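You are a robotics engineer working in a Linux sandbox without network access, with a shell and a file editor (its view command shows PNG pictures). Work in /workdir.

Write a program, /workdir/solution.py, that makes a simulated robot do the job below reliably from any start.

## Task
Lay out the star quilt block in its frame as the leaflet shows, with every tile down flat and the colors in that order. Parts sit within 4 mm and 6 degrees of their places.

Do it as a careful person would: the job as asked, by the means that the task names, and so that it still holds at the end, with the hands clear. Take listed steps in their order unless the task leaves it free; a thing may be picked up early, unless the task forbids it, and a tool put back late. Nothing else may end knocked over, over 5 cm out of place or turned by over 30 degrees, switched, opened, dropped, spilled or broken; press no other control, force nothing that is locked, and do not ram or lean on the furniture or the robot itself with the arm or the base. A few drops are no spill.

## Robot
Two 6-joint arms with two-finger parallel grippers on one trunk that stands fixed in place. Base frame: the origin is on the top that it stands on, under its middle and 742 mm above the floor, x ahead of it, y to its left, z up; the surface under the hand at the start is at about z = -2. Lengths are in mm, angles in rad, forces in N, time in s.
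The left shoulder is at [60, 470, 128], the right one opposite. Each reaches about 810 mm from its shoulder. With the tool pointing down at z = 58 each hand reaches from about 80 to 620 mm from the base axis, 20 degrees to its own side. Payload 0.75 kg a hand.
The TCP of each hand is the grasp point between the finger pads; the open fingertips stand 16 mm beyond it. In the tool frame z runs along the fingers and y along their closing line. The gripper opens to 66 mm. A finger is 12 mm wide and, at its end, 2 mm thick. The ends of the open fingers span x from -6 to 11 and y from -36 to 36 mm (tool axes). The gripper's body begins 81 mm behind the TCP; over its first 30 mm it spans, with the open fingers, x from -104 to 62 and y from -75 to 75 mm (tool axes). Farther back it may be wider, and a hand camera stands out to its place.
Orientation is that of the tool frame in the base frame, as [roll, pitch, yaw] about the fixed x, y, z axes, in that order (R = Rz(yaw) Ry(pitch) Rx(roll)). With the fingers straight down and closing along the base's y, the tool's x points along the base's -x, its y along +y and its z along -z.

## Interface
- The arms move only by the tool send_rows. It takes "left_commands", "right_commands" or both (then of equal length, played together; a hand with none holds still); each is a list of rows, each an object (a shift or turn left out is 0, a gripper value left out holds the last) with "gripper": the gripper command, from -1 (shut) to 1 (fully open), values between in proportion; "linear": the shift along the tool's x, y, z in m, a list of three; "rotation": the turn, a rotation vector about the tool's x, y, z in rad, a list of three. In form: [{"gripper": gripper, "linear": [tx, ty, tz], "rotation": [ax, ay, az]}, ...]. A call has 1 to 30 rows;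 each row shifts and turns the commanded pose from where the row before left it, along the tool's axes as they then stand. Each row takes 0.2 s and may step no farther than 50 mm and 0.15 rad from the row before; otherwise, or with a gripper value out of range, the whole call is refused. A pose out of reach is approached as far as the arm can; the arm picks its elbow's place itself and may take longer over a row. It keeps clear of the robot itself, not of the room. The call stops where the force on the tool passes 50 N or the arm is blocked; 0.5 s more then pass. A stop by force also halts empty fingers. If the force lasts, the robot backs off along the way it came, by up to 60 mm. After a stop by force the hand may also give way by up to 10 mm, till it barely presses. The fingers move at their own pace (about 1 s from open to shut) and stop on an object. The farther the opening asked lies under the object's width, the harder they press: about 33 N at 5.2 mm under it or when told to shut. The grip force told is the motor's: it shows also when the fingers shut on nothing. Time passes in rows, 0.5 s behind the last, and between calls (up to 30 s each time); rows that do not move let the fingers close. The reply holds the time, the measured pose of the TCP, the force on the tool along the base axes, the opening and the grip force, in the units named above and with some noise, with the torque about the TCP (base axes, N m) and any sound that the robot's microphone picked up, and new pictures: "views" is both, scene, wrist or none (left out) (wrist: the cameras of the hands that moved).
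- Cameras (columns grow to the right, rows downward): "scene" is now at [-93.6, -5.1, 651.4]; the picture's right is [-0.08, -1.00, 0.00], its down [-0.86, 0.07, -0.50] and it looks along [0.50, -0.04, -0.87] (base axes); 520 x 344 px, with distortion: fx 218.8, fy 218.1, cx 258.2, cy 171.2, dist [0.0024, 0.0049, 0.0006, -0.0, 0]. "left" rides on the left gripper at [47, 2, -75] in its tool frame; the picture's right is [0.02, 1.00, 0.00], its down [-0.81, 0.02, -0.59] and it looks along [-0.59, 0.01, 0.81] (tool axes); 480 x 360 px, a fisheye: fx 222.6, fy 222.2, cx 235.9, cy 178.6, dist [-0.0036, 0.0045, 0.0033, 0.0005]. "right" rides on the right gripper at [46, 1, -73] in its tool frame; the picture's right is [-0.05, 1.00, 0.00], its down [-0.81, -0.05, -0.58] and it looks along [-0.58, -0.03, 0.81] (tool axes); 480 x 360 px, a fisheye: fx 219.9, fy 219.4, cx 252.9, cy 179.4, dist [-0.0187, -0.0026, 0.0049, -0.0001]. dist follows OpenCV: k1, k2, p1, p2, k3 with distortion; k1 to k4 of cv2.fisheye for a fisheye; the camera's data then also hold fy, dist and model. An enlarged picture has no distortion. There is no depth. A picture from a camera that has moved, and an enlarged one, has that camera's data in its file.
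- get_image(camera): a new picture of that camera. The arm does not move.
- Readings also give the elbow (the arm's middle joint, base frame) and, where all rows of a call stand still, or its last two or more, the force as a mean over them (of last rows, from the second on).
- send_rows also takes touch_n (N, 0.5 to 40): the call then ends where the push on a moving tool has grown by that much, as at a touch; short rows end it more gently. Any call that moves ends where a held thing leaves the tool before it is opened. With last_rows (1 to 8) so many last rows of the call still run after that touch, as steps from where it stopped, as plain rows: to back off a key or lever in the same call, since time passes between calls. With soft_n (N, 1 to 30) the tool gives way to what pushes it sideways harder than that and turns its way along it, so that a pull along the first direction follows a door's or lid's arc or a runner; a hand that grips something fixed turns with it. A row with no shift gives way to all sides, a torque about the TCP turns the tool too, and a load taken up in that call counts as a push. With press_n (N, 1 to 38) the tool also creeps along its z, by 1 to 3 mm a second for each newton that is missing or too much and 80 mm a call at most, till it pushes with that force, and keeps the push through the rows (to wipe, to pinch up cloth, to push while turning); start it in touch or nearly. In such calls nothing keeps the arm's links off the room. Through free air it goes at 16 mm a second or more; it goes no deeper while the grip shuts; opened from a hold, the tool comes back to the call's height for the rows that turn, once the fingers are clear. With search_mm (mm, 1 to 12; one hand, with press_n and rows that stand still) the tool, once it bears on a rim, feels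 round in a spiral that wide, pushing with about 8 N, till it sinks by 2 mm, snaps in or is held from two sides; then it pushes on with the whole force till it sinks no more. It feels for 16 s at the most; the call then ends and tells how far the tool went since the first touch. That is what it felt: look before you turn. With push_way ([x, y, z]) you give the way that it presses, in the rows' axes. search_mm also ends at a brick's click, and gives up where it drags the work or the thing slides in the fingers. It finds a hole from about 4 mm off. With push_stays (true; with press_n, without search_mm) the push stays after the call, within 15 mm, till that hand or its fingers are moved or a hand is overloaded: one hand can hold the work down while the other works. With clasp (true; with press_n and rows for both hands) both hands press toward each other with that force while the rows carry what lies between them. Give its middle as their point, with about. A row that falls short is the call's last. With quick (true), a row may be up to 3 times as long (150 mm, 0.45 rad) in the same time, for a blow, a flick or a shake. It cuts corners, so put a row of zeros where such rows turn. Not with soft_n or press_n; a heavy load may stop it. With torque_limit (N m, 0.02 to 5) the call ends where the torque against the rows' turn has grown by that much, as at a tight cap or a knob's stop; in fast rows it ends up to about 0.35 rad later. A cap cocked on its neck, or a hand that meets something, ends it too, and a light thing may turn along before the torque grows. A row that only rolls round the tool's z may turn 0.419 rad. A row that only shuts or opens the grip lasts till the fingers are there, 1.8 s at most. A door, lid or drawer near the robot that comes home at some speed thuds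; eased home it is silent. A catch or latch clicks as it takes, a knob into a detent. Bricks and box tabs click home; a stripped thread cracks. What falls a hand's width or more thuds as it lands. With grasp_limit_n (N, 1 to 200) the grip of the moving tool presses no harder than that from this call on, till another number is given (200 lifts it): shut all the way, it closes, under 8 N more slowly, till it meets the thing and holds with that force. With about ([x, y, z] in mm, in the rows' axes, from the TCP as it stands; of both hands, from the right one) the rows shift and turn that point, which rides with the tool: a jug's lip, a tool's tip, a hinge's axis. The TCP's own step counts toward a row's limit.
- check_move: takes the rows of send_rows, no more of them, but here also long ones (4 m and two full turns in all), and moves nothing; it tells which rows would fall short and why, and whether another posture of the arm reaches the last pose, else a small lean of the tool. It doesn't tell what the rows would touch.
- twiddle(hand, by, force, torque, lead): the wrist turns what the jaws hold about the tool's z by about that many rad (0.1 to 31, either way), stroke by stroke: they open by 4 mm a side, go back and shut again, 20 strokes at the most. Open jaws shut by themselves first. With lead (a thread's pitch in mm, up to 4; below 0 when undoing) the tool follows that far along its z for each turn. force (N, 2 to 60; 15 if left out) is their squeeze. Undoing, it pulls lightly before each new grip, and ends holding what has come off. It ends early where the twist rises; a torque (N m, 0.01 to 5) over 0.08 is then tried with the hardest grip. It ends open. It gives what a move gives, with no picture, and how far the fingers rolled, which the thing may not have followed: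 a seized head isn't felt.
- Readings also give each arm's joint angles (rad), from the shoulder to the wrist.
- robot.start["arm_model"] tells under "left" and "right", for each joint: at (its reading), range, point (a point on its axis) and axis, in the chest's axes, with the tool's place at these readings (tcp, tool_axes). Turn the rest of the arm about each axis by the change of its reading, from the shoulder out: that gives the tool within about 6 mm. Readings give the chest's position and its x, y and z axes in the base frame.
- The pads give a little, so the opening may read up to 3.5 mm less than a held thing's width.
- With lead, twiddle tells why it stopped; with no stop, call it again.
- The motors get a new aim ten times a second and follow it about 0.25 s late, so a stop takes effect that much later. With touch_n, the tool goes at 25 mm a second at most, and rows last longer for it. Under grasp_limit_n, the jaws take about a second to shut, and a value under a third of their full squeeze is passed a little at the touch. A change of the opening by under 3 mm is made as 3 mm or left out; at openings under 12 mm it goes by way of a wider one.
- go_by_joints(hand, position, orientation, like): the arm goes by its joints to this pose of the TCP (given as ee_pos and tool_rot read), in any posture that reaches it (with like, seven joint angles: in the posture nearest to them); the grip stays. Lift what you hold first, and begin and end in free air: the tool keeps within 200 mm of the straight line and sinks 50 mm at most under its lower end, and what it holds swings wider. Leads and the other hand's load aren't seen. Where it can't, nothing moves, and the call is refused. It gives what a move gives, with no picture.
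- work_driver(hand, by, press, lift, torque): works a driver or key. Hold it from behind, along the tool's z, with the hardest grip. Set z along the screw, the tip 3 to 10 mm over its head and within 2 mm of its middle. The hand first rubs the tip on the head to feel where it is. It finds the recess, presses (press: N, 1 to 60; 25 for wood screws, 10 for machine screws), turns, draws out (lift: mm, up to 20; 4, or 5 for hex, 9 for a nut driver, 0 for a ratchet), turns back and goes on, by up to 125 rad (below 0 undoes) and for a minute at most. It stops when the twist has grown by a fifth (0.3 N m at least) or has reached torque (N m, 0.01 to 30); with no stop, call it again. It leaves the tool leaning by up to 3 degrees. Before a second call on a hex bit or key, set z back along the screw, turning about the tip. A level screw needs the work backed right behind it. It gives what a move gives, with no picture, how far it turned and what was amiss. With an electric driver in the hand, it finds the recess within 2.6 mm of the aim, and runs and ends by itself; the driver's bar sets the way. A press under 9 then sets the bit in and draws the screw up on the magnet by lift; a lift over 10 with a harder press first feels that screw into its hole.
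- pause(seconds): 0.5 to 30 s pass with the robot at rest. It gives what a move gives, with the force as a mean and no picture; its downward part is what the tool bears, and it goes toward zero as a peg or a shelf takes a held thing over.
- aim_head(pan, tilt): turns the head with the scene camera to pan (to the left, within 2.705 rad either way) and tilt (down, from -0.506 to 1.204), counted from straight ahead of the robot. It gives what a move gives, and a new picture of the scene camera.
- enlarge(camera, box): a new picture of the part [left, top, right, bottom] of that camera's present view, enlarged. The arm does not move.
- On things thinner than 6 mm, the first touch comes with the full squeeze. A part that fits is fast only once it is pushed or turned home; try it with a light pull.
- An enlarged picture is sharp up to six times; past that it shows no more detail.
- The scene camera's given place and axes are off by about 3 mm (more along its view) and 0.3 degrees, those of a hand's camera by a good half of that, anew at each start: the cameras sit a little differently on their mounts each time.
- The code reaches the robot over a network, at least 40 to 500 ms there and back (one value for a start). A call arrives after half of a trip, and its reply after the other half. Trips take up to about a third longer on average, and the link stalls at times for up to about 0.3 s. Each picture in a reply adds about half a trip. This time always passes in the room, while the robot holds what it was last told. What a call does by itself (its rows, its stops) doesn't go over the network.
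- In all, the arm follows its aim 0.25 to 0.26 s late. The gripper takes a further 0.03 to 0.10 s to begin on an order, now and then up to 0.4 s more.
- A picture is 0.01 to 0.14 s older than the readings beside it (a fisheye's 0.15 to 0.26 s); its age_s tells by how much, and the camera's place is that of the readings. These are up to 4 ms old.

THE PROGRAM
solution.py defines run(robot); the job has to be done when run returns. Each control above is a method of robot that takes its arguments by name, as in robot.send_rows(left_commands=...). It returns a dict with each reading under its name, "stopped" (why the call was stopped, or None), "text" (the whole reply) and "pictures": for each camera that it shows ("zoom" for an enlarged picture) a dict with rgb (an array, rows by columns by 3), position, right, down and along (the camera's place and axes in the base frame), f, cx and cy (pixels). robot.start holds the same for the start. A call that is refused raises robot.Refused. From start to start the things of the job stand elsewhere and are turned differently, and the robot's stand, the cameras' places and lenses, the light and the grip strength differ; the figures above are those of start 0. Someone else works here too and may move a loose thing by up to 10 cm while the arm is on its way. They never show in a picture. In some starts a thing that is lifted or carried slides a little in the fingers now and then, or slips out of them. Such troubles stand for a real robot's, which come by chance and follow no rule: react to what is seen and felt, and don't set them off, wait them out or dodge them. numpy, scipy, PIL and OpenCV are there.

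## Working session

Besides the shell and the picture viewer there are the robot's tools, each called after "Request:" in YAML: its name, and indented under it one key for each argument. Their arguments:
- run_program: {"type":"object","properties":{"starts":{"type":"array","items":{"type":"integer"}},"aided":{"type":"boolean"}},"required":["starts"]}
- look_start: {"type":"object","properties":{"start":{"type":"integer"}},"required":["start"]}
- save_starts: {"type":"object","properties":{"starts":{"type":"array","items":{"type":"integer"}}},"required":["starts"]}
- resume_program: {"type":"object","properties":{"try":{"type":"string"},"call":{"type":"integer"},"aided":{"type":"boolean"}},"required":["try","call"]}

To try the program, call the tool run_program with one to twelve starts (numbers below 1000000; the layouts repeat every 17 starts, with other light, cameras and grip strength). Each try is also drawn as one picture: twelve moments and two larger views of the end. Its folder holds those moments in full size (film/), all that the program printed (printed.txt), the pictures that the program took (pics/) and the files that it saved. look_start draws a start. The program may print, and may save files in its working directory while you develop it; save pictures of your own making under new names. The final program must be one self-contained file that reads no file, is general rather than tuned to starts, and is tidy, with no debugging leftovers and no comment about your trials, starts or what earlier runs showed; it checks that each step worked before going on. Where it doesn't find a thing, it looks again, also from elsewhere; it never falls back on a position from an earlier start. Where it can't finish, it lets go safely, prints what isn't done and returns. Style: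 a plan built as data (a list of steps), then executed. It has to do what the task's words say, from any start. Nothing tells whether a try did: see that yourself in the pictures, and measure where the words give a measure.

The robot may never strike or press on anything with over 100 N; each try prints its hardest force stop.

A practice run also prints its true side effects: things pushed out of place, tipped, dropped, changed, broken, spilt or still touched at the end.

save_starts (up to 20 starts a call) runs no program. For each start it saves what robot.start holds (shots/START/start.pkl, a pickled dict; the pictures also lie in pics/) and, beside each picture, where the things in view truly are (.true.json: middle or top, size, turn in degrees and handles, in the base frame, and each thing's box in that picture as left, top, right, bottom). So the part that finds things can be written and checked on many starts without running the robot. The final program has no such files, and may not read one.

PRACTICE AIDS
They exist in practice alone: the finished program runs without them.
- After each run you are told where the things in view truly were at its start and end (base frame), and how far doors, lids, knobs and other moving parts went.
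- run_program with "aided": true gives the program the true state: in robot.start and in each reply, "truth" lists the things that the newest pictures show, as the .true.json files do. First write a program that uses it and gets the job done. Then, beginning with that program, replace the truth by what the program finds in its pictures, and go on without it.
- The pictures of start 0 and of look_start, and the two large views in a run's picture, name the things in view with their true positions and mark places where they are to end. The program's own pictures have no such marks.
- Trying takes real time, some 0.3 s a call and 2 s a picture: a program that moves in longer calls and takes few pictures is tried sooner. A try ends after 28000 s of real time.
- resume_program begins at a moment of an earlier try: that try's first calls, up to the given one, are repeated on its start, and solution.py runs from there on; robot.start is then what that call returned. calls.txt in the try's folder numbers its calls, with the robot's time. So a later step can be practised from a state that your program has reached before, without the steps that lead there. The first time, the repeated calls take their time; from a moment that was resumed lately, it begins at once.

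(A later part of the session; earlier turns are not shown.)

```bash
cd /workdir && cat src/d_scene.py
```

```text
# ---------------------------------------------------------------- finding things in the scene

# The scene is mapped as if the board were at this height; each arm learns how its readings differ.
BOARD_Z = 5.0
TABLE_Z = BOARD_Z - 9.5
STAND_LEAN = 0.45
MAP_STEP = 2.0
MAP_X = np.arange(-20, 740, MAP_STEP)
MAP_Y = np.arange(-660, 660, MAP_STEP)


def map_place(row, column):
    return np.stack([MAP_X[0] + row * MAP_STEP, MAP_Y[0] + column * MAP_STEP], -1)


def top_view(views, z):
    """The work area as seen from above, rows along x and columns along y."""
    grid = np.stack(np.meshgrid(MAP_X, MAP_Y, [z], indexing="ij"), -1)[:, :, 0]
    total, weight = np.zeros(grid.shape, np.float32), np.full(grid.shape[:2], 1e-6, np.float32)
    for view in views:
        pixels = view.project(grid)
        share = np.clip(np.minimum(pixels, view.size - 1 - pixels).min(-1), 0, 40)
        total += sample(cv2.GaussianBlur(view.rgb, (0, 0), 0.6), pixels) * share[..., None]
        weight += share
    return total / weight[..., None]


def find_frame(top, z):
    """A first guess of the frame: the squarest light patch within a dark rim."""
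    light = cv2.GaussianBlur(tint(top)[..., 0], (0, 0), 1)
    best, frame = 0.85, None
    for level in np.linspace(*np.percentile(light[light > 2.6], (5, 95)), 14):
        contours, _ = cv2.findContours(np.uint8(light > level), cv2.RETR_LIST, cv2.CHAIN_APPROX_NONE)
        for contour in contours:
            (column, row), (a, b), angle = cv2.minAreaRect(contour)
            scale = (a + b) * MAP_STEP / 4 / FRAME_INNER
            if 0.75 < scale < 1.3:
                squareness = -cv2.contourArea(contour, oriented=True) / max(a, b) ** 2
                if squareness > best:
                    yaw = wrapped(-math.radians(angle), math.pi / 2)
                    best, frame = squareness, Frame(scale, flat_pose(*map_place(row, column), z, yaw))
    return frame


# Each diamond's hue as a direction in the red-green, yellow-blue plane, and its least saturation.
HUES = {"navy": (-105, 0.25), "pink": (0, 0.45), "teal": (-152, 0.5), "yellow": (81, 0.75)}


def ramp(value, width):
    return np.clip(0.5 + value / width, 0, 1)


def hue_likeness(tints, colour):
    hue, least = HUES[colour]
    off = wrapped(np.degrees(np.arctan2(tints[..., 2], tints[..., 1])) - hue, 360)
    return ramp(25 - abs(off), 12) * ramp(length(tints[..., 1:]) / least - 1, 0.4)


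def stencil(corners, size, grow=0.0):
    """An outline, grown by so many mm, drawn into a map patch round the origin."""
    fine = np.zeros((4 * size, 4 * size), np.uint8)
    points = np.int32(np.round(corners[:, ::-1] * 4 / MAP_STEP + 2 * size - 0.5))
    cv2.fillPoly(fine, [points], 1)
    if grow:
        cv2.polylines(fine, [points], True, 1, int(8 * grow / MAP_STEP))
    return cv2.resize(np.float32(fine), (size, size), interpolation=cv2.INTER_AREA)


def likeness_maps(tints, kind):
    """Maps of where the top view, as tints against the mat, has this kind's colour."""
    if kind in HUES:
        return [hue_likeness(tints * gain, kind) for gain in (0.8, 1.15)]
    warmth = cv2.GaussianBlur(tints[..., 1] / 2 + tints[..., 2], (0, 0), 0.8)
    light = ramp(tints[..., 0] - 0.25, 0.2) * ramp(0.3 - abs(tints[..., 1]), 0.1)
    return [light * ramp(limit - warmth, 0.06) for limit in (0.14, 0.21, 0.28, 0.35, 0.42)]


def tile_guesses(tints, kind, scale, z):
    """Poses at which the top view looks like a tile of this kind, the best first."""
    best, best_yaw = np.zeros((2, *tints.shape[:2]), np.float32)
    maps = [np.float32(m) for m in likeness_maps(tints, kind)]
    for yaw in np.arange(0, period_of(kind), math.pi / 18):
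        corners = corners_of(kind) * scale @ turn((0, 0, -yaw))[:2, :2]
        inside = stencil(corners, 71)
        ring = stencil(corners, 71, 10) - stencil(corners, 71, 3)
        for likeness in maps:
            score = cv2.filter2D(likeness, -1, inside / inside.sum() - ring / ring.sum())
            best_yaw[score > best] = yaw
            best = np.maximum(best, score)
    rows, columns = np.nonzero((best > 0.3) & (best == cv2.dilate(best, np.ones((17, 17)))))
    order = np.argsort(-best[rows, columns])
    return [(best[r, c], Tile(kind, scale, flat_pose(*map_place(r, c), z, best_yaw[r, c])))
            for r, c in zip(rows[order], columns[order])]


def map_pixels(points):
    return (np.asarray(points)[..., 1::-1] - (MAP_Y[0], MAP_X[0])) / MAP_STEP


def tints_against_mat(top, frame):
    beside = [(x, side * y, 0) for x in range(-90, 91, 6) for y in range(140, 330, 6) for side in (-1, 1)]
    tints = tint(top)
    return tints - np.median(sample(tints, map_pixels(apply(frame.pose, np.array(beside) * frame.scale))), 0)


def find_board(tints, frame):
    """The least and greatest x, y of the grey board, along the frame's axes."""
    grid = np.stack(np.meshgrid(MAP_X, MAP_Y, [BOARD_Z], indexing="ij"), -1)[:, :, 0]
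    grey = (abs(tints[..., 0] + 0.25) < 0.55) & (length(tints[..., 1:]) < 0.13) & (robot_gap(grid) > 10)
    _, patches = cv2.connectedComponents(cv2.morphologyEx(np.uint8(grey), cv2.MORPH_OPEN, np.ones((5, 5))))
    local = apply(inverse(frame.pose), grid)[..., :2]
    beside = (abs(local) < (90, 250)).all(-1) & (abs(local[..., 1]) > 140) & (patches > 0)
    points = local[np.isin(patches, patches[beside])]
    points = np.vstack([points, [(-130, -130), (130, 130)]])
    return np.percentile(points, (0.5, 99.5), axis=0) + [(-3, -6), (3, 6)]


def find_stand(tints, frame, start):
    """The leaflet's foot beyond x = start, along the frame's axes: its x, and the y of both ends."""
    def contrast(points, across):
        a, b = (sample(tints, map_pixels(apply(frame.pose, points + side * np.array(across)))) for side in (-5, 5))
        return length(np.median(a - b, 0) * (0.5, 1.5, 2))

    foot = max(start + np.arange(10, 60), key=lambda x: contrast(line((x, -130, 0), (x, 130, 0)), (1, 0, 0)))
    ends = [max(side * np.arange(120, 340, 2),
                key=lambda y: contrast(line((foot + 2, y, 0), (foot + 16, y, 0)), (0, 1, 0))) for side in (-1, 1)]
    return foot, *ends


def robot_gap(points):
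    """Distance in the plane from the robot's own feet: two shoulder plates and the head's post."""
    x, y = points[..., 0], abs(points[..., 1])
    return np.minimum(np.hypot(np.maximum(x - 160, 0), np.maximum(368 - y, 0)), np.hypot(x, y) - 55)


def read_star(view):
    """The four colours counterclockwise from the right, in the leaflet's picture of the finished block."""
    tints = tint(cv2.GaussianBlur(view.rgb, (0, 0), 0.8))
    paper = np.median(tints[tints[..., 0] > np.percentile(tints[..., 0], 75)], 0)
    best, order = 0.35, None
    for darker in (0.4, 0.55, 0.7, 0.85, 1.0):
        dark = cv2.morphologyEx(np.uint8(tints[..., 0] < paper[0] - darker), cv2.MORPH_OPEN, np.ones((3, 3)))
        for contour in cv2.findContours(dark, cv2.RETR_LIST, cv2.CHAIN_APPROX_SIMPLE)[0]:
            hull = cv2.convexHull(contour)
            quad = np.float32(cv2.approxPolyDP(hull, 0.04 * cv2.arcLength(hull, True), True)[:, 0])
            if len(quad) != 4 or cv2.contourArea(quad) < 900:
                continue
            quad = quad[np.argsort(np.arctan2(*(quad - quad.mean(0)).T[::-1]))]
            warp = cv2.getPerspectiveTransform(np.float32([(-1, 1), (1, 1), (1, -1), (-1, -1)]), quad)

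            def tints_at(points, warp=warp):
                return sample(tints, cv2.perspectiveTransform(np.float32([points]), warp)[0])

            white = np.median(tints_at([(x, y) for x in (-1.15, 1.15) for y in np.linspace(-0.8, 0.8, 9)]), 0)
            points = [np.outer(np.linspace(0.2, 0.7, 16), way) for way in circle(16)[1::2]]
            votes = np.array([[hue_likeness(1.5 * (tints_at(p) - white), c).mean() for c in COLOURS] for p in points])
            picks = votes.argmax(1)
            if len(set(picks)) == 4 and (picks[:4] == picks[4:]).all() and votes.max(1).mean() > best:
                best, order = votes.max(1).mean(), [COLOURS[k] for k in picks[:4]]
    return order


def tile_count(kind):
    return 2 if kind in COLOURS else 4


def least_quality(kind):
    return 0.4 if kind in COLOURS else 0.55


def fit_tile(view, tile, spread, others=(), searches=1):
    result = fit(view, [tile], tile.pose, spread, others, searches)
    return tile.at(result.motion @ tile.pose), result


def match_tile(view, guess, spread, others, spins=()):
    """Like fit_tile, but from several leans and turns of the guess while the match is poor."""
    def starts():
        yield guess
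        for spin in spins:
            yield guess.at(nudged(guess.pose, (0, 0, 0, 0, 0, spin)))
        for way in circle(6):
            yield guess.at(nudged(flat_pose(*best[0].place, yaw_of(best[0].pose)), (0, 0, 0, *(0.22 * way), 0)))

    best = None
    for start in starts():
        found = fit_tile(view, start, spread, others, 2)
        if best is None or found[1].quality > best[1].quality:
            best = found
        if best[1].quality > 0.85:
            break
    return best


def follow_tile(view, guess, spread, others):
    """Fit a tile close to the guess, or farther off where that matches clearly better."""
    near = fit_tile(view, guess, spread, others)
    if near[1].quality > 0.75:
        return near
    far = match_tile(view, guess, np.maximum(spread, (3, 3, 3, 0.08, 0.08, 0.12)), others)
    return far if far[1].quality > near[1].quality + 0.15 else near


class Scene:
    """The frame, the board and the tiles as the head camera shows them."""

    def __init__(self, robot):
        self.robot = robot
        self.mount = np.eye(4)
        self.wide = self.top = self.frame = self.board = self.stand = None
        self.tiles = []

    def view(self, picture):
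        view = View(picture)
        view.pose = view.pose @ self.mount
        return view

    @property
    def eye(self):
        return self.view(self.wide).pose[:3, 3]

    def aim(self, pan, tilt):
        self.wide = self.robot.aim_head(pan=pan, tilt=tilt)["pictures"]["scene"]
        self.robot.pause(seconds=0.5)

    def enlarge(self, middle, half):
        size = View(self.wide).size
        half = np.clip(half, size / 12, size / 2 - 2)
        middle = np.clip(middle, half + 1, size - half - 1)
        box = [int(round(v)) for v in (*(middle - half), *(middle + half))]
        return self.view(self.robot.enlarge(camera="scene", box=box)["pictures"]["zoom"])

    def zoom(self, points):
        pixels = self.view(self.wide).project(points)
        return self.enlarge((pixels.min(0) + pixels.max(0)) / 2, np.ptp(pixels, axis=0) / 2 + 3)

    def zoom_on_frame(self):
        return self.zoom(apply(self.frame.pose, self.frame.face() * self.frame.scale * 1.1))

    def survey(self):
        """Take a new top view, pieced together from enlarged pictures."""
        wide = self.view(self.wide)
        corners = wide.project([(x, y, 0) for x in (MAP_X[0], MAP_X[-1]) for y in (-480, 480)])
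        low, high = np.clip([corners.min(0), corners.max(0)], 0, wide.size)
        step = (high - low) / (3, 2)
        views = [self.enlarge(low + step * (i + 0.5, j + 0.5), step / 2 + 5) for i in range(3) for j in range(2)]
        self.top = top_view(views, BOARD_Z)

    def locate_frame(self):
        """Find the frame, and from its square shape the lean of the camera on its mount."""
        self.frame = find_frame(self.top, BOARD_Z + FLOOR_HEIGHT)
        if self.frame is None:
            return False
        view = self.zoom_on_frame()
        result = fit(view, [self.frame], self.frame.pose, (4, 4, 0, 0.008, 0.008, 0.02, 0.02), searches=2)
        if result.support < 0.45:
            return False
        seen = result.motion @ self.frame.pose
        self.frame = Frame(self.frame.scale * (1 + result.change[6]), flat_pose(*seen[:3, 3], yaw_of(seen)))
        self.mount = self.mount @ inverse(view.pose) @ self.frame.pose @ inverse(seen) @ view.pose
        self.survey()
        tints = tints_against_mat(self.top, self.frame)
        self.board = find_board(tints, self.frame)
        self.stand = find_stand(tints, self.frame, self.board[1, 0])
        return True

    def read_leaflet(self):
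        for middle in (-70, 0, 70, -170, 170):
            area = [(x, middle + y, 0) for x in (180, 370) for y in (-170, 170)]
            order = read_star(self.zoom(apply(self.frame.pose, area)))
            if order:
                return order
        return None

    def ground(self, points):
        """Height of the table, the board or the frame under the points."""
        local = apply(inverse(self.frame.pose), points)[..., :2]
        out = abs(local).max(-1) / self.frame.scale
        floor = self.frame.pose[2, 3]
        on_board = ((local > self.board[0]) & (local < self.board[1])).all(-1)
        return np.select([out < FRAME_INNER, out < FRAME_OUTER, on_board],
                         [floor, floor + RIM_HEIGHT * self.frame.scale, BOARD_Z], TABLE_Z)

    def upright_gap(self, points):
        """Distance of the points from the leaflet, the head's post and the shoulders."""
        x, y, z = np.moveaxis(apply(inverse(self.frame.pose), points), -1, 0)
        foot, right, left = self.stand
        leaflet = np.maximum(0.9 * (foot + STAND_LEAN * (z + FLOOR_HEIGHT) - x), np.maximum(right - y, y - left))
        x, y = points[..., 0], abs(points[..., 1])
        return np.minimum(leaflet, np.minimum(np.hypot(x, y) - 40, np.hypot(x - 60, y - 470) - 65))

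    def clearance(self, points):
        """Distance of the points from what stands up, and above the knobs of any tiles."""
        tops = self.ground(points) + (THICKNESS + KNOB_HEIGHT) * self.frame.scale
        return np.minimum(self.upright_gap(points), 2 * (points[..., 2] - tops))

    def grounded(self, tile):
        """The tile moved along the line of sight till it rests on what is under it."""
        sight = tile.place - self.eye
        for _ in range(2):
            under = tile.corners(-THICKNESS)
            if tilt_of(tile.pose) < 0.06:
                under = (under + under.mean(0)) / 2
            else:
                under = under[[under[:, 2].argmin()]]
            tile = tile.at(pose(sight * (self.ground(under) - under[:, 2]).max() / sight[2]) @ tile.pose)
        return tile

    def measure(self, guess):
        """The tile near the guess as a new picture shows it, and the quality of the match."""
        view, others = self.zoom(guess.corners()), self.others_than(guess)
        spins = (2.36, -2.36) if guess.kind == "triangle" else ()
        tile, free = match_tile(view, guess, (7, 7, 4, 0.12, 0.12, 0.1), others, spins)
        level = self.grounded(tile.at(flat_pose(*tile.place, yaw_of(tile.pose))))
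        level, flat = fit_tile(view, level, (1.5, 1.5, 0, 0, 0, 0.03), others)
        if flat.quality > free.quality - 0.08:
            return level, flat.quality
        return self.grounded(tile), free.quality

    def missing(self, kind):
        return tile_count(kind) - sum(t.kind == kind for t in self.tiles)

    def find_tiles(self, kind):
        """Add the tiles of this kind that the top view shows; tell whether all are known now."""
        def known(tile):
            alike = (kind,) if kind in COLOURS else ("square", "triangle")
            return any(length((t.place - tile.place)[:2]) < 25 for t in self.tiles if t.kind in alike)

        if self.missing(kind):
            tints = tints_against_mat(self.top, self.frame)
            for _, guess in tile_guesses(tints, kind, self.frame.scale, BOARD_Z)[:20]:
                guess = self.grounded(guess)
                if self.missing(kind) and not known(guess) and robot_gap(guess.place) > -10:
                    tile, quality = self.measure(guess)
                    trace("guess", kind, guess.place, quality)
                    if quality > least_quality(kind) and not known(tile):
                        self.tiles.append(tile)
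        return not self.missing(kind)

    def in_frame(self, tile):
        return abs(apply(inverse(self.frame.pose), tile.place)[:2]).max() < FRAME_INNER * self.frame.scale

    def others_than(self, tile):
        return [self.frame] + [t for t in self.tiles if t is not tile]

    def neighbours(self, tile, at):
        return [t for t in self.tiles if t.seated and t is not tile and length(t.place - at[:3, 3]) < 130]

    def gaps(self, tile, at):
        """The gaps that the tile has at this pose, seen from above: to the four walls and to each neighbour."""
        back = inverse(self.frame.pose)
        own = apply(back, tile.at(at).corners(-THICKNESS))[:, :2]
        return np.r_[FRAME_INNER * self.frame.scale - np.r_[own.max(0), -own.min(0)],
                     [gap_between(own, apply(back, t.corners())[:, :2]) for t in self.neighbours(tile, at)]]

    def roomiest(self, tile, goal):
        """The pose near the goal at which the tile is easiest to lower between its neighbours."""
        def moved(change):
            return nudged(goal, (*change[:2], 0, 0, 0, change[2] / 50))

        def crowding(change):
            return np.exp(-self.gaps(tile, moved(change)) / 0.75).sum() + (change ** 2).sum() / 2500

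        return moved(minimize(crowding, np.zeros(3), bounds=[(-6, 6)] * 3, options={"maxiter": 15}).x)

    def find_all(self):
        return all([self.find_tiles(kind) for kind in KINDS])

    def follow_frame(self):
        """Take a picture of the frame, and move it and its tiles in the map if it has shifted."""
        view = self.zoom_on_frame()
        result = fit(view, [self.frame], self.frame.pose, (1.5, 1.5, 0, 0, 0, 0.006), self.tiles)
        trace("frame", result.change[:6] * DEG, result.support)
        if result.support > 0.45 and length(result.change[[0, 1, 5]] * (1, 1, 100)) > 0.8:
            for thing in [t for t in self.tiles if t.seated] + [self.frame]:
                thing.pose = result.motion @ thing.pose
        return view

    def review(self, everything):
        """Look again at the laid tiles, or at all; search for any that no longer show."""
        view, gone = self.follow_frame(), []
        for tile in self.tiles:
            if tile.seated:
                found, result = fit_tile(view, tile, (1.2, 1.2, 0, 0, 0, 0.012), self.others_than(tile))
                quality = result.quality
            elif everything:
                found, quality = self.measure(tile)
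            else:
                continue
            trace("seen", tile.kind, difference(tile.pose, found.pose) * DEG, quality, "#", CALLS[1])
            if quality > least_quality(tile.kind):
                tile.pose = found.pose
            else:
                gone.append(tile)
        self.tiles = [t for t in self.tiles if t not in gone]
        if any(map(self.missing, KINDS)):
            self.survey()
            self.find_all()
        for tile in gone:
            self.keep_if_laid(tile)

    def keep_if_laid(self, tile):
        """A laid tile that matched poorly still counts as laid, unless it has turned up elsewhere."""
        same = [t for t in self.tiles if t.kind == tile.kind and length(t.place - tile.place) < 6]
        if tile.seated and (same or self.missing(tile.kind)):
            self.tiles = [t for t in self.tiles if t not in same] + [tile]
```

```bash
cd /workdir && cat src/e_arm.py src/f_motion.py src/g_plan.py; cat sm.py; cat ed.py; cat dev.py
```

```text
# ---------------------------------------------------------------- the arms' geometry

WAIST, SHOULDER, ELBOW, ROLL, PITCH, SPIN = range(6)
DOWN = np.diag([-1.0, 1.0, -1.0])
FLANGE = np.array([(0, 0, 1), (0, 1, 0), (-1, 0, 0)], float)


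def about(axis, angles):
    """Rotations by the angles about the x, y or z axis (0, 1 or 2)."""
    i, j = (axis + 1) % 3, (axis + 2) % 3
    result = np.zeros(np.shape(angles) + (3, 3))
    result[..., axis, axis] = 1
    result[..., i, i] = result[..., j, j] = np.cos(angles)
    result[..., j, i], result[..., i, j] = np.sin(angles), -np.sin(angles)
    return result


class Chain:
    """The kinematics of one arm as its motors read it. At angles of zero it points straight ahead."""

    def __init__(self, start, side):
        model = start["arm_model"][side]
        chest = pose(start["chest position"], np.transpose(start["chest axes"]))
        tool = chest @ pose(model["tcp"], np.transpose(model["tool_axes"]))
        points = np.vstack([apply(chest, model["point"])[[1, 3, 5]], tool[:3, 3]])
        self.shoulder, self.links = points[0], length(np.diff(points, axis=0))
        used = [0, 1, 3, 4, 5, 6]
        offset = (self.joints(tool) - np.array(model["at"])[used]) * (0, 1, 1, 0, 1, 0)
        self.low, self.high = np.array(model["range"])[used].T + offset

    def tool(self, joints):
        upper = about(2, joints[WAIST]) @ about(1, joints[SHOULDER])
        fore = upper @ about(1, joints[ELBOW])
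        hand = fore @ about(0, joints[ROLL]) @ about(1, joints[PITCH]) @ about(0, joints[SPIN])
        return pose(self.shoulder + self.links @ [upper[:, 0], fore[:, 0], hand[:, 0]], hand @ FLANGE)

    def joints(self, tools):
        """Joint angles for one or many tool poses; out of reach, the elbow comes out straight."""
        upper, fore, hand = self.links
        wrist = tools[..., :3, 3] - hand * tools[..., :3, 2] - self.shoulder
        waist = np.arctan2(wrist[..., 1], wrist[..., 0])
        elbow = np.arccos(np.clip((length(wrist) ** 2 - upper ** 2 - fore ** 2) / (2 * upper * fore), -1, 1))
        shoulder = -(np.arctan2(wrist[..., 2], length(wrist[..., :2]))
                     + np.arctan2(fore * np.sin(elbow), upper + fore * np.cos(elbow)))
        rest = about(1, -shoulder - elbow) @ about(2, -waist) @ tools[..., :3, :3] @ FLANGE.T
        return np.stack([waist, shoulder, elbow, np.arctan2(rest[..., 1, 0], -rest[..., 2, 0]),
                         np.arccos(np.clip(rest[..., 0, 0], -1, 1)),
                         np.arctan2(rest[..., 0, 1], rest[..., 0, 2])], -1)

    def jacobian(self, joints):
        """Shift of the fingertips and turn of the tool, in the base frame, per turn of each joint."""
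        tips = [nudged(self.tool(joints + step), (0, 0, FINGER_END, 0, 0, 0)) for step in 1e-4 * np.eye(7, 6, -1)]
        return np.column_stack([offset_between(tips[0], tip) / 1e-4 for tip in tips[1:]])


class Calibration:
    """A Kalman filter for where the tool truly is in the scene's map, given the joint readings."""

    MAP, SCALE, ZEROS, SAG, MOUNT, LOCAL = np.s_[:6, 6, 7:13, 13:16, 16:22, 22:28]
    SPREAD = np.r_[5, 5, 5, [0.007] * 3, 0.012, 0.015, 0.015, 0.02, 0.045, 0.045, 0.045, [0.008] * 3,
                   [0.8] * 3, [0.004] * 3, [0.5] * 3, [0.003] * 3]
    READING_NOISE = np.r_[[0.25] * 3, [0.001] * 3]

    def __init__(self, chain, head):
        self.chain, self.head = chain, np.array(head)
        self.state = np.zeros(len(self.SPREAD))
        self.doubt = np.diag(self.SPREAD ** 2)
        self.last_joints = np.zeros(6)

    @property
    def scale(self):
        return 1 + self.state[self.SCALE]

    def bends(self, joints, state):
        a, b, c = state[self.SAG]
        upper, fore = np.cos(joints[..., 1:2]), np.cos(joints[..., 1:2] + joints[..., 2:3])
        return state[self.ZEROS] + upper * (0, a, 0, 0, 0, 0) + fore * (0, b, c, 0, 0, 0)

    def tool(self, joints, state=None):
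        state = self.state if state is None else state
        tool = nudged(self.chain.tool(joints + self.bends(joints, state)), state[self.MOUNT] + state[self.LOCAL])
        tool = nudged(np.eye(4), state[self.MAP]) @ tool
        tool[:3, 3] += state[self.SCALE] * (tool[:3, 3] - self.head)
        return tool

    def joints(self, tools):
        tools = np.array(tools)
        tools[..., :3, 3] = self.head + (tools[..., :3, 3] - self.head) / self.scale
        hand = nudged(np.eye(4), self.state[self.MOUNT] + self.state[self.LOCAL])
        bent = self.chain.joints(inverse(nudged(np.eye(4), self.state[self.MAP])) @ tools @ inverse(hand))
        return bent - self.bends(bent - self.bends(bent, self.state), self.state)

    def expect(self, joints):
        """Move on to these joints; give the tool pose's change per state and its covariance."""
        kept = np.ones(len(self.state))
        kept[self.LOCAL] = math.exp(-0.05 - length(joints - self.last_joints))
        self.state, self.last_joints = self.state * kept, joints
        self.doubt = self.doubt * np.outer(kept, kept) + np.diag((1 - kept ** 2) * self.SPREAD ** 2)
        tool = self.tool(joints)
        slopes = np.column_stack([difference(tool, self.tool(joints, self.state + step)) / 1e-5
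                                  for step in 1e-5 * np.eye(len(self.state))])
        return slopes, slopes @ self.doubt @ slopes.T + np.diag(self.READING_NOISE ** 2)

    def learn(self, slopes, expected, change, remaining):
        """Take in that the tool was seen off by change, which narrowed its covariance to remaining."""
        gain = self.doubt @ slopes.T @ np.linalg.inv(expected)
        self.state = self.state + gain @ change
        self.doubt = self.doubt - gain @ (expected - remaining) @ gain.T


# ---------------------------------------------------------------- moving the arms

class Trouble(Exception):
    """A step went wrong in a way that calls for a new look at the scene."""


FULL_OPENING = 66.0


class Arm:
    """One arm: it tracks the commanded pose and works its joints through their friction."""

    # How far from its goal each joint tends to come to rest after a small move.
    SCATTER = np.radians((0.06, 0.08, 0.12, 0.16, 0.16, 0.14))
    # How far the aim has to lead each joint to move it backward and forward, with the arm stretched.
    LEADS = np.radians([(-0.28, -2.0, -1.0, -0.15, -0.4, -0.35), (0.28, -0.35, 0.05, 0.15, -0.05, 0.35)])

    def __init__(self, robot, side):
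        self.robot, self.side = robot, side
        self.chain = Chain(robot.start, side)
        self.read(robot.start)
        view = View(robot.start["pictures"][side])
        fingers = fit(view, [Fingers(FULL_OPENING, self.reading)], self.reading, (2, 2, 2, 0.003, 0.003, 0.003))
        self.mount = inverse(nudged(self.reading, fingers.change * (fingers.support > 0.6))) @ view.pose
        self.calibration = Calibration(self.chain, robot.start["pictures"]["scene"]["position"])
        trace("fingers", fingers.change[:3], fingers.support)
        self.aim = None
        self.extra_leads = np.zeros((2, 6))

    def read(self, reply):
        axes = Rotation.from_euler("xyz", reply[f"{self.side}_tool_rot"]).as_matrix()
        self.reading = pose(reply[f"{self.side}_ee_pos"], axes)
        self.joints = self.chain.joints(self.reading)
        self.opening = reply[f"{self.side}_opening"]

    @property
    def tool(self):
        """Where the tool truly is."""
        return self.calibration.tool(self.joints)

    def reset_aim(self):
        """Make the commanded pose a known one: a little above the present reading."""
        reply = self.robot.pause(seconds=0.5)
        self.read(reply)
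        aim = self.joints + self.leads(self.joints).mean(0) - (0, 0.02, 0, 0, 0, 0)
        tool = self.chain.tool(aim)
        self.read(self.robot.go_by_joints(
            hand=self.side, position=tool[:3, 3].tolist(), like=list(reply[f"{self.side}_joint angles"]),
            orientation=Rotation.from_matrix(tool[:3, :3]).as_euler("xyz").tolist()))
        self.aim = aim

    def send(self, rows):
        reply = self.robot.send_rows(**{f"{self.side}_commands": rows})
        self.read(reply)
        if reply["stopped"] or "out of reach" in reply["text"]:
            self.aim = None
            trace("STOP", reply["text"][:400])
            raise Trouble(f"the {self.side} arm stopped: {reply['stopped'] or 'out of reach'}")

    def open_to(self, opening):
        self.send([{"gripper": 2 * opening / FULL_OPENING - 1}])

    def leads(self, joints):
        stretch = (np.cos(joints[SHOULDER]) + np.cos(joints[SHOULDER] + joints[ELBOW])) / 2
        return self.LEADS * (1, stretch, 1, 1, 1, 1) + self.extra_leads

    def drive(self, path):
        """Take the joints through these angles, one row each; the aim of a resting joint lies between its leads."""
        if min(joints[ELBOW] for joints in path) < min(0.1, self.joints[ELBOW] - 0.02):
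            raise Trouble(f"the place is out of the {self.side} arm's reach")
        if self.aim is None:
            self.reset_aim()
        aims = [self.aim]
        for last, joints in zip([self.joints, *path], path):
            share = np.clip(0.5 + (joints - last) / 0.0004, 0, 1)
            aims.append(joints + (self.leads(joints) * [1 - share, share]).sum(0))
        rows = []
        for a, b in zip(aims, aims[1:]):
            whole = difference(self.chain.tool(a), self.chain.tool(b))
            count = 2 + int(max(length(whole[:3]) / 44, length(whole[3:]) / 0.135))
            tools = [self.chain.tool(joints) for joints in np.linspace(a, b, count)]
            for step in map(difference, tools, tools[1:]):
                rows.append({"linear": (step[:3] / 1000).tolist(), "rotation": step[3:].tolist()})
        for first in range(0, len(rows), 30):
            self.send(rows[first:first + 30])
        self.aim = aims[-1]

    def bearing(self, place):
        return math.atan2(*(place - self.chain.shoulder)[1::-1])

    def line(self, start, end, step=30.0):
        """Tool poses on a straight line that ease in and out, turning the way that the wrist can."""
        def split(tool):
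            heading, spin = math.atan2(-tool[0, 1], tool[1, 1]), self.calibration.joints(tool)[SPIN]
            return wrapped(heading - self.bearing(tool[:3, 3]) + spin) - spin, about(2, -heading) @ tool[:3, :3]

        (first_turn, first_lean), (last_turn, last_lean) = split(start), split(end)
        shift, lean = (end - start)[:3, 3], turn_of(first_lean.T @ last_lean)
        count = 3 + int(1.6 * max(length(shift) / step, abs(last_turn - first_turn) / 0.11, length(lean) / 0.08))
        tools = []
        for share in (1 - np.cos(np.linspace(0, math.pi, count + 1)[1:])) / 2:
            place = start[:3, 3] + share * shift
            heading = self.bearing(place) + first_turn + share * (last_turn - first_turn)
            tools.append(pose(place, about(2, heading) @ first_lean @ turn(share * lean)))
        return tools

    def glide(self, target, step=12.0):
        self.drive(self.calibration.joints(self.line(self.tool, target, step)))
        trace("glide", offset_between(target, self.tool) * DEG)

    def best_turns(self, goal, tolerance):
        """Joint turns toward the goal that leave at rest each joint whose move isn't worth its scatter."""
        jacobian = self.chain.jacobian(goal) / np.array(tolerance)[:, None]
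        error = jacobian @ (goal - self.joints)
        risks = (jacobian ** 2).sum(0) * self.SCATTER ** 2
        best, least = np.zeros(6), np.inf
        for code in range(1, 64):
            chosen = (code >> np.arange(6)) & 1
            turns = np.linalg.lstsq(jacobian * chosen, error, rcond=None)[0] * chosen
            cost = ((error - jacobian @ turns) ** 2).sum() + risks @ chosen
            if cost < least:
                best, least = turns, cost
        return best

    def nudge(self, target, tolerance, free=True):
        """One small move toward the target; in free air, what it misses by corrects the leads."""
        turns = self.best_turns(self.calibration.joints(target), tolerance)
        goal = self.joints + turns
        self.drive([goal - turns / 2, goal])
        if free:
            missed = np.clip(goal - self.joints, -0.008, 0.008)
            self.extra_leads = np.clip(self.extra_leads + 0.4 * missed * [turns < 0, turns > 0], -0.015, 0.015)
        trace("nudge", np.degrees(turns), np.degrees(self.joints - goal), offset_between(target, self.tool) * DEG)

    def settle(self, target, tolerance, tries=8, free=True):
        """Nudge the tool to the target; tell whether it got within the tolerance."""
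        for left in range(tries, -1, -1):
            tips = [nudged(p, (0, 0, FINGER_END, 0, 0, 0)) for p in (self.tool, target)]
            if (abs(offset_between(*tips)) < tolerance).all():
                return True
            if left:
                self.nudge(target, tolerance, free)
        return False


# ---------------------------------------------------------------- choosing grips and routes

CRUISE_Z = BOARD_Z + 80
HEADINGS = np.arange(24) * math.pi / 12
# The tool's lean about its closing line, with what it costs in the camera's view of the tile.
LEANS, LEAN_COSTS = np.radians((-27, -14, 0, 10, 20, 27)), np.array((6, 3.5, 1.2, 0.4, 0, 0.2))
HAND_POINTS = np.array([(x, y, z) for x in (-104, -20, 62) for y in (-75, 0, 75) for z in (-81, -140)]
                       + [(x, y, -43) for x in (-30, 26) for y in (-55, 55)]
                       + [(70, y, -65) for y in (-25, 25)], float)
IMPOSSIBLE = 200.0
RELAY_COST = 4.0


def grip_pose(lean, heading):
    """The tool's pose against a tile whose knob it holds, with the fingertips 3 mm above the tile's face."""
    height = 3 + 8.7 * math.cos(lean) + 6 * abs(math.sin(lean))
    return pose((0, 0, height), about(2, heading) @ DOWN @ about(1, lean)) @ pose((-PAD_MIDDLE, 0, -9))


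GRIPS = np.array([[grip_pose(lean, heading) for heading in HEADINGS] for lean in LEANS])


def cruising(tools):
    tools = np.array(tools)
    tools[..., 2, 3] = np.maximum(tools[..., 2, 3], CRUISE_Z)
    return tools


def margins(arm, scene, tools):
    """For each tool pose, the room left to each of the arm's limits; 1 is comfortable and 0 is none."""
    joints = arm.calibration.joints(tools)
    low = np.maximum(arm.chain.low, (-2.2, -9, 0.22, -1.4, 0.2, -3.0))
    high = np.minimum(arm.chain.high, (2.2, 9, 9, 1.4, 9, 3.0))
    points = np.swapaxes(tools[..., :3, :3] @ HAND_POINTS.T + tools[..., :3, 3:], -1, -2)
    return np.concatenate([np.minimum(joints - low, high - joints) / (0.1, 0.08, 0.25, 0.4, 0.2, 0.2),
                           (scene.clearance(points).min(-1, keepdims=True) - 6) / 15], -1)


def awkwardness(arm, scene, tools):
    """How near the arm comes to its limits at these tool poses and above them."""
    room = np.minimum(margins(arm, scene, tools), margins(arm, scene, cruising(tools)))
    return (np.maximum(room, 0.01) ** -2).sum(-1)


def grip_costs(arm, scene, tile_poses):
    """The awkwardness of each grip on a tile at each of these poses, by lean and heading."""
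    return awkwardness(arm, scene, np.asarray(tile_poses)[..., None, None, :, :] @ GRIPS)


def variants(kind, slot):
    """The poses in which a tile fills the slot."""
    return [nudged(slot, (0, 0, 0, 0, 0, yaw)) for yaw in np.arange(0, 6.2, period_of(kind))]


@dataclass
class Move:
    """One carry: which arm takes the tile by which grip, and to which pose."""
    cost: float
    arm: Arm
    tile: Tile
    grip: np.ndarray
    goal: np.ndarray


def cheapest(arms, tile, goals, costs):
    """The best move from costs by arm, goal, lean and heading."""
    arm, goal, lean, heading = index = np.unravel_index(np.argmin(costs), costs.shape)
    return Move(costs[index], arms[arm], tile, GRIPS[lean, heading], goals[goal])


def free_spots(scene, tile):
    """Level places outside the frame where the tile can lie at any turn."""
    radius = length(corners_of(tile.kind)).max() * tile.scale + 6
    rims = np.vstack([apply(t.pose, t.face() * t.scale / 0.85) for t in scene.tiles if t is not tile]
                     + [apply(scene.frame.pose, scene.frame.face() * scene.frame.scale * 1.08)])
    spots = []
    for x in np.arange(70, 520, 15):
        for y in np.arange(-300, 301, 15):
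            middle = np.array((x, y, BOARD_Z))
            ring = middle + radius * np.c_[circle(12), np.zeros(12)]
            levels = scene.ground(ring)
            if (np.ptp(levels) == 0 and levels[0] <= BOARD_Z and length((rims - middle)[:, :2]).min() > radius
                    and min(robot_gap(ring).min(), scene.upright_gap(ring).min()) > 5):
                spots.append(pose((x, y, levels[0] + THICKNESS * tile.scale)))
    return spots[::1 + len(spots) // 80]


def plan_move(arms, scene, tile, slot, random):
    """The best way to bring the tile to the slot, or to a spot from where a second move can."""
    goals = variants(tile.kind, slot)
    if tile.seated:
        goals = [min(goals, key=lambda goal: abs(difference(goal, tile.pose)[5]))]
    take = np.array([grip_costs(arm, scene, [tile.pose]) for arm in arms])
    take = take + tile.failures * random.uniform(0, 1.5, take.shape)
    lay = np.array([grip_costs(arm, scene, goals) for arm in arms]) + LEAN_COSTS[:, None]
    direct = cheapest(arms, tile, goals, take + lay)
    spots = free_spots(scene, tile) if direct.cost > RELAY_COST + take.min() + lay.min() else []
    if not spots:
        return direct
    there = np.array([grip_costs(arm, scene, spots) for arm in arms])
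    there = np.concatenate([np.roll(there, -k, -1) for k in range(len(HEADINGS))], 1)
    spots = [nudged(spot, (0, 0, 0, 0, 0, yaw)) for yaw in HEADINGS for spot in spots]
    onward = (there + lay.min(1, keepdims=True)).min((0, 2, 3), keepdims=True)
    relay = cheapest(arms, tile, spots, take + there + 0.3 * LEAN_COSTS[:, None] + onward + RELAY_COST)
    return min(direct, relay, key=lambda move: move.cost)


def route(arm, scene, start, end):
    """Tool poses from start to end, bent toward the open space before the shoulder as far as is needed."""
    hub = np.array((340, 0.66 * arm.chain.shoulder[1], CRUISE_Z))
    enough = min(1.0, margins(arm, scene, np.array([start, end])).min() - 0.15)
    best, most = None, -np.inf
    for pull in (0, 0.15, 0.3, 0.6, 1):
        stops = [pose(pull * (hub - p[:3, 3])) @ p for p in (start, end)]
        for stop, p in zip(stops, (start, end)):
            stop[:3, :3] = about(2, arm.bearing(stop[:3, 3]) - arm.bearing(p[:3, 3])) @ p[:3, :3]
        stops = [start, *stops, end] if pull else [start, end]
        tools = np.array([tool for a, b in zip(stops, stops[1:]) for tool in arm.line(a, b)])
        room = margins(arm, scene, tools).min()
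        if room > most:
            best, most = tools, room
        if most >= enough:
            break
    trace("route", len(best), pull, most, enough)
    return best
import sys,glob,re
def nums(s): return [float(x) for x in s.split()]
def br(l): return [nums(x) for x in re.findall(r'\[([^\]]*)\]',l)]
for d in sorted(glob.glob('/workdir/runs/'+sys.argv[1])):
    L=open(d+'/trace.txt').read().split('=== MOVE'); print('##',d.split('/')[-1])
    for m in L[1:]:
        m=m.split('\n'); h=m[0].split(); o=[h[0][:3]+h[1][0],'c'+h[-1]]; odd=False
        q=[float(l.split('] ')[-1].split()[0]) for l in m if l.startswith(('hold','sight'))]
        s=[float(l.split('] ')[-1].split()[0]) for l in m if l.startswith('locate')]
        o.append('q%.2f s%.2f'%(min(q,default=0),min(s,default=0))); n=0; odd=min(q,default=0)<.5 or min(s,default=0)<.55
        for l in m:
            if l.startswith('nudge'): n+=1; last=br(l)[-1]
            if l.startswith('shut'): o.append('n%d'%n); n=0
            if l.startswith('gate'): o.append('g%d:%.1f/%.1f'%(n,*nums(' '.join(l.split()[1:3])))); n=0
            if l.startswith('entered'): o.append('e%.1f,%.1f'%(float(l.split()[1]),max(br(l)[0]))); n=0
            if l.startswith('home'): r=br(l)[0]; o.append('h%d:%.1f,%.1f,%.1f'%(n,*r[:3])); n=0
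            if l.startswith(('RETRY','PRINT','STOP','NOTE')): o.append(l[:5] if l[0]=='R' else l[:70]); odd=True
            if l.startswith('hold') and (max(map(abs,br(l)[0][:3]))>1.5 or max(map(abs,br(l)[0][3:]))>3): o.append('SLID'+str(br(l)[0])); odd=True
            if l.startswith('RESULT'): r=br(l)[0]; o.append('-> %.1f %.1f %.1fd'%(r[0],r[1],r[5])+(' tilt%.1f'%max(map(abs,r[2:5])) if max(map(abs,r[2:5]))>.5 else '')); odd|=max(map(abs,r))>1.8
        if odd or len(sys.argv)>2: print(' '.join(o))
def sub(f,a,b,n=1):
    import glob
    f=glob.glob(f'/workdir/src/{f}*')[0]; s=open(f).read()
    assert s.count(a)>=1,('missing',f,a)
    assert n==0 or s.count(a)==n,('count',s.count(a),a)
    open(f,'w').write(s.replace(a,b))
def between(f,a,b,new):
    import glob
    f=glob.glob(f'/workdir/src/{f}*')[0]; s=open(f).read()
    i=s.index(a); j=s.index(b,i+1) if b else len(s)
    open(f,'w').write(s[:i]+new+s[j:])
import json,glob,cv2,numpy as np,pickle,os
from mont import mont
np.set_printoptions(precision=2,suppress=True,linewidth=170)
def load(f):
    if f.endswith('.png') or f.endswith('.json'): f=f.rsplit('.',1)[0]
    d=json.load(open(f+'.json'))
    for k in ('position','right','down','along','dist'):
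        if k in d: d[k]=np.array(d[k],float)
    d['rgb']=np.ascontiguousarray(cv2.imread(f+'.png')[:,:,::-1]); d['file']=f
    return d
def truth(s): return json.load(open(f'/workdir/shots/{s}/pics/000_scene.true.json'))['things']
def show(ims,cols=2,scale=1,labels=None,out='/workdir/tmp/v.png'):
    mont([(i[:,:,::-1] if i.ndim==3 else np.dstack([i]*3)).astype(np.uint8) for i in ims],cols,out,scale,labels)
def stitch(ps,f=1300):
    bx=[(-p['cx']/p['f'],-p['cy']/p['f'],(p['rgb'].shape[1]-p['cx'])/p['f'],(p['rgb'].shape[0]-p['cy'])/p['f']) for p in ps]
    bx=np.array(bx)*f; x0,y0=bx[:,:2].min(0); x1,y1=bx[:,2:].max(0)
    M=np.zeros((int(y1-y0),int(x1-x0),3),np.uint8)
    for p in ps:
        k=f/p['f']; A=np.array([[k,0,-k*p['cx']-x0],[0,k,-k*p['cy']-y0]])
        cv2.warpAffine(p['rgb'],A,M.shape[1::-1],M,borderMode=cv2.BORDER_TRANSPARENT)
    return dict(ps[0],rgb=M,f=f,cx=-x0,cy=-y0)
def loadlog(run):
    L=pickle.load(open(run+'/log.pkl','rb')); k=0
    for e in L:
        if e['pics']:
            k+=1; e['files']={c:f'{run}/pics/{k:03d}_{c}' for c in e['pics']}
    return L
def loadlog(run):
    L=pickle.load(open(run+'/log.pkl','rb'))
    ks=sorted({int(os.path.basename(f).split('_')[0]) for f in glob.glob(run+'/pics/*.png')})
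    E=[e for e in L if e['pics']]
    for e,k in zip(E,ks[1:]): e['files']={c:f'{run}/pics/{k:03d}_{c}' for c in e['pics']}
    return L
def pic(e,c=None): return load(e['files'][c] if c else list(e['files'].values())[0])
def src(upto='z'):
    return '\n'.join(open(f).read() for f in sorted(glob.glob('/workdir/src/?_*.py')) if os.path.basename(f)[0]<=upto)
def lib(upto='y'):
    import importlib,sys
    open('/workdir/tmp/lib.py','w').write(src(upto)); sys.path.insert(0,'/workdir/tmp')
    return {k:v for k,v in vars(importlib.import_module('lib')).items() if not k.startswith('__')}
def draw(view,bodies,others=(),k=2,crop=None,col=(255,0,0),im=None):
    import lib
    if im is None: im=cv2.resize(view.rgb,None,fx=k,fy=k,interpolation=cv2.INTER_CUBIC)
    e=lib.Edges(view,bodies,list(bodies)+list(others))
    if e.count:
        for p in (e.pixels+.5)*k: cv2.circle(im,(int(p[0]),int(p[1])),0 if k<2 else 1,col,-1)
        if crop:
            u,v=((e.pixels.min(0)+e.pixels.max(0))/2*k).astype(int); im=im[max(0,v-crop[1]):v+crop[1],max(0,u-crop[0]):u+crop[0]]
    return im
def cropview(m,P,w=260,h=173):
    import lib
    u,v=lib.View(m).project(P).astype(int); u=max(u-w,0); v=max(v-h,0)
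    return lib.View(dict(m,rgb=m['rgb'][v:v+2*h,u:u+2*w],cx=m['cx']-u,cy=m['cy']-v))
def mosaic(s):
    return stitch([load(f) for f in sorted(glob.glob(f'/workdir/runs/004_start{s}/pics/*zoom.png'))])
def tool(e,h):
    import lib
    return lib.pose(e[h+'_ee_pos'],lib.Rotation.from_euler('xyz',e[h+'_tool_rot']).as_matrix())
class FakeRobot:
    def __init__(s,n):
        s.m=mosaic(n); s.w=load(sorted(glob.glob(f'/workdir/runs/004_start{n}/pics/*scene.png'))[-1])
    def pause(s,seconds): pass
    def aim_head(s,pan,tilt): return {'pictures':{'scene':s.w}}
    def enlarge(s,camera,box):
        w,m=s.w,s.m; b=(np.array(box,float).reshape(2,2)-[w['cx'],w['cy']])/w['f']; c=b.mean(0); f=min(520/(b[1,0]-b[0,0]),347/(b[1,1]-b[0,1]))
        cx,cy=260-c[0]*f,173.5-c[1]*f; k=f/m['f']; im=m['rgb'] if k>.8 else cv2.GaussianBlur(m['rgb'],(0,0),.5/k)
        im=cv2.warpAffine(im,np.array([[k,0,cx-.5-k*(m['cx']-.5)],[0,k,cy-.5-k*(m['cy']-.5)]]),(520,347))
        return {'pictures':{'zoom':dict(m,rgb=im,f=f,cx=cx,cy=cy)}}
class Run:
    def __init__(s,r):
        s.dir=sorted(glob.glob(f'/workdir/runs/{r}'))[-1]; d=pickle.load(open(s.dir+'/log.pkl','rb')); vars(s).update(d); s.files=None
        s.lines=open(s.dir+'/trace.txt').read().split('\n')
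    def file(s,f):
        import zlib
        fs=sorted((p for p in glob.glob(s.dir+'/pics/*.png') if not os.path.basename(p).startswith('000')),key=lambda p:int(os.path.basename(p).split('_')[0]))
        n=f['view']['number']-1
        for k in sorted(range(len(fs)),key=lambda k:abs(k-n))[:30]:
            if zlib.crc32(load(fs[k])['rgb'].tobytes())==f['view']['crc']: return fs[k]
        return fs[n]
    def get(s,f):
        import lib
        v=lib.View.__new__(lib.View); vars(v).update(f['view']); v.rgb=load(s.file(f))['rgb']
        un=lambda bs:[getattr(lib,n)(**k) for n,k in bs]
        return v,un(f['bodies']),un(f['others'])
    def of(s,n): return [f for f in s.fits if f['view']['number']==n]
    def overlay(s,n,k=2,which=None):
        from dataclasses import replace
        im=None; F=s.of(n)
        for f in (F if which is None else [F[i] for i in which]):
            v,b,o=s.get(f); b=[replace(x,pose=f['result']['motion']@x.pose) for x in b]; im=draw(v,b,o,k,im=im,col=(255,0,0) if len(b)==1 else (0,255,0))
        return im
    def raw(s,n): return s.get(s.of(n)[0])[0].rgb
```

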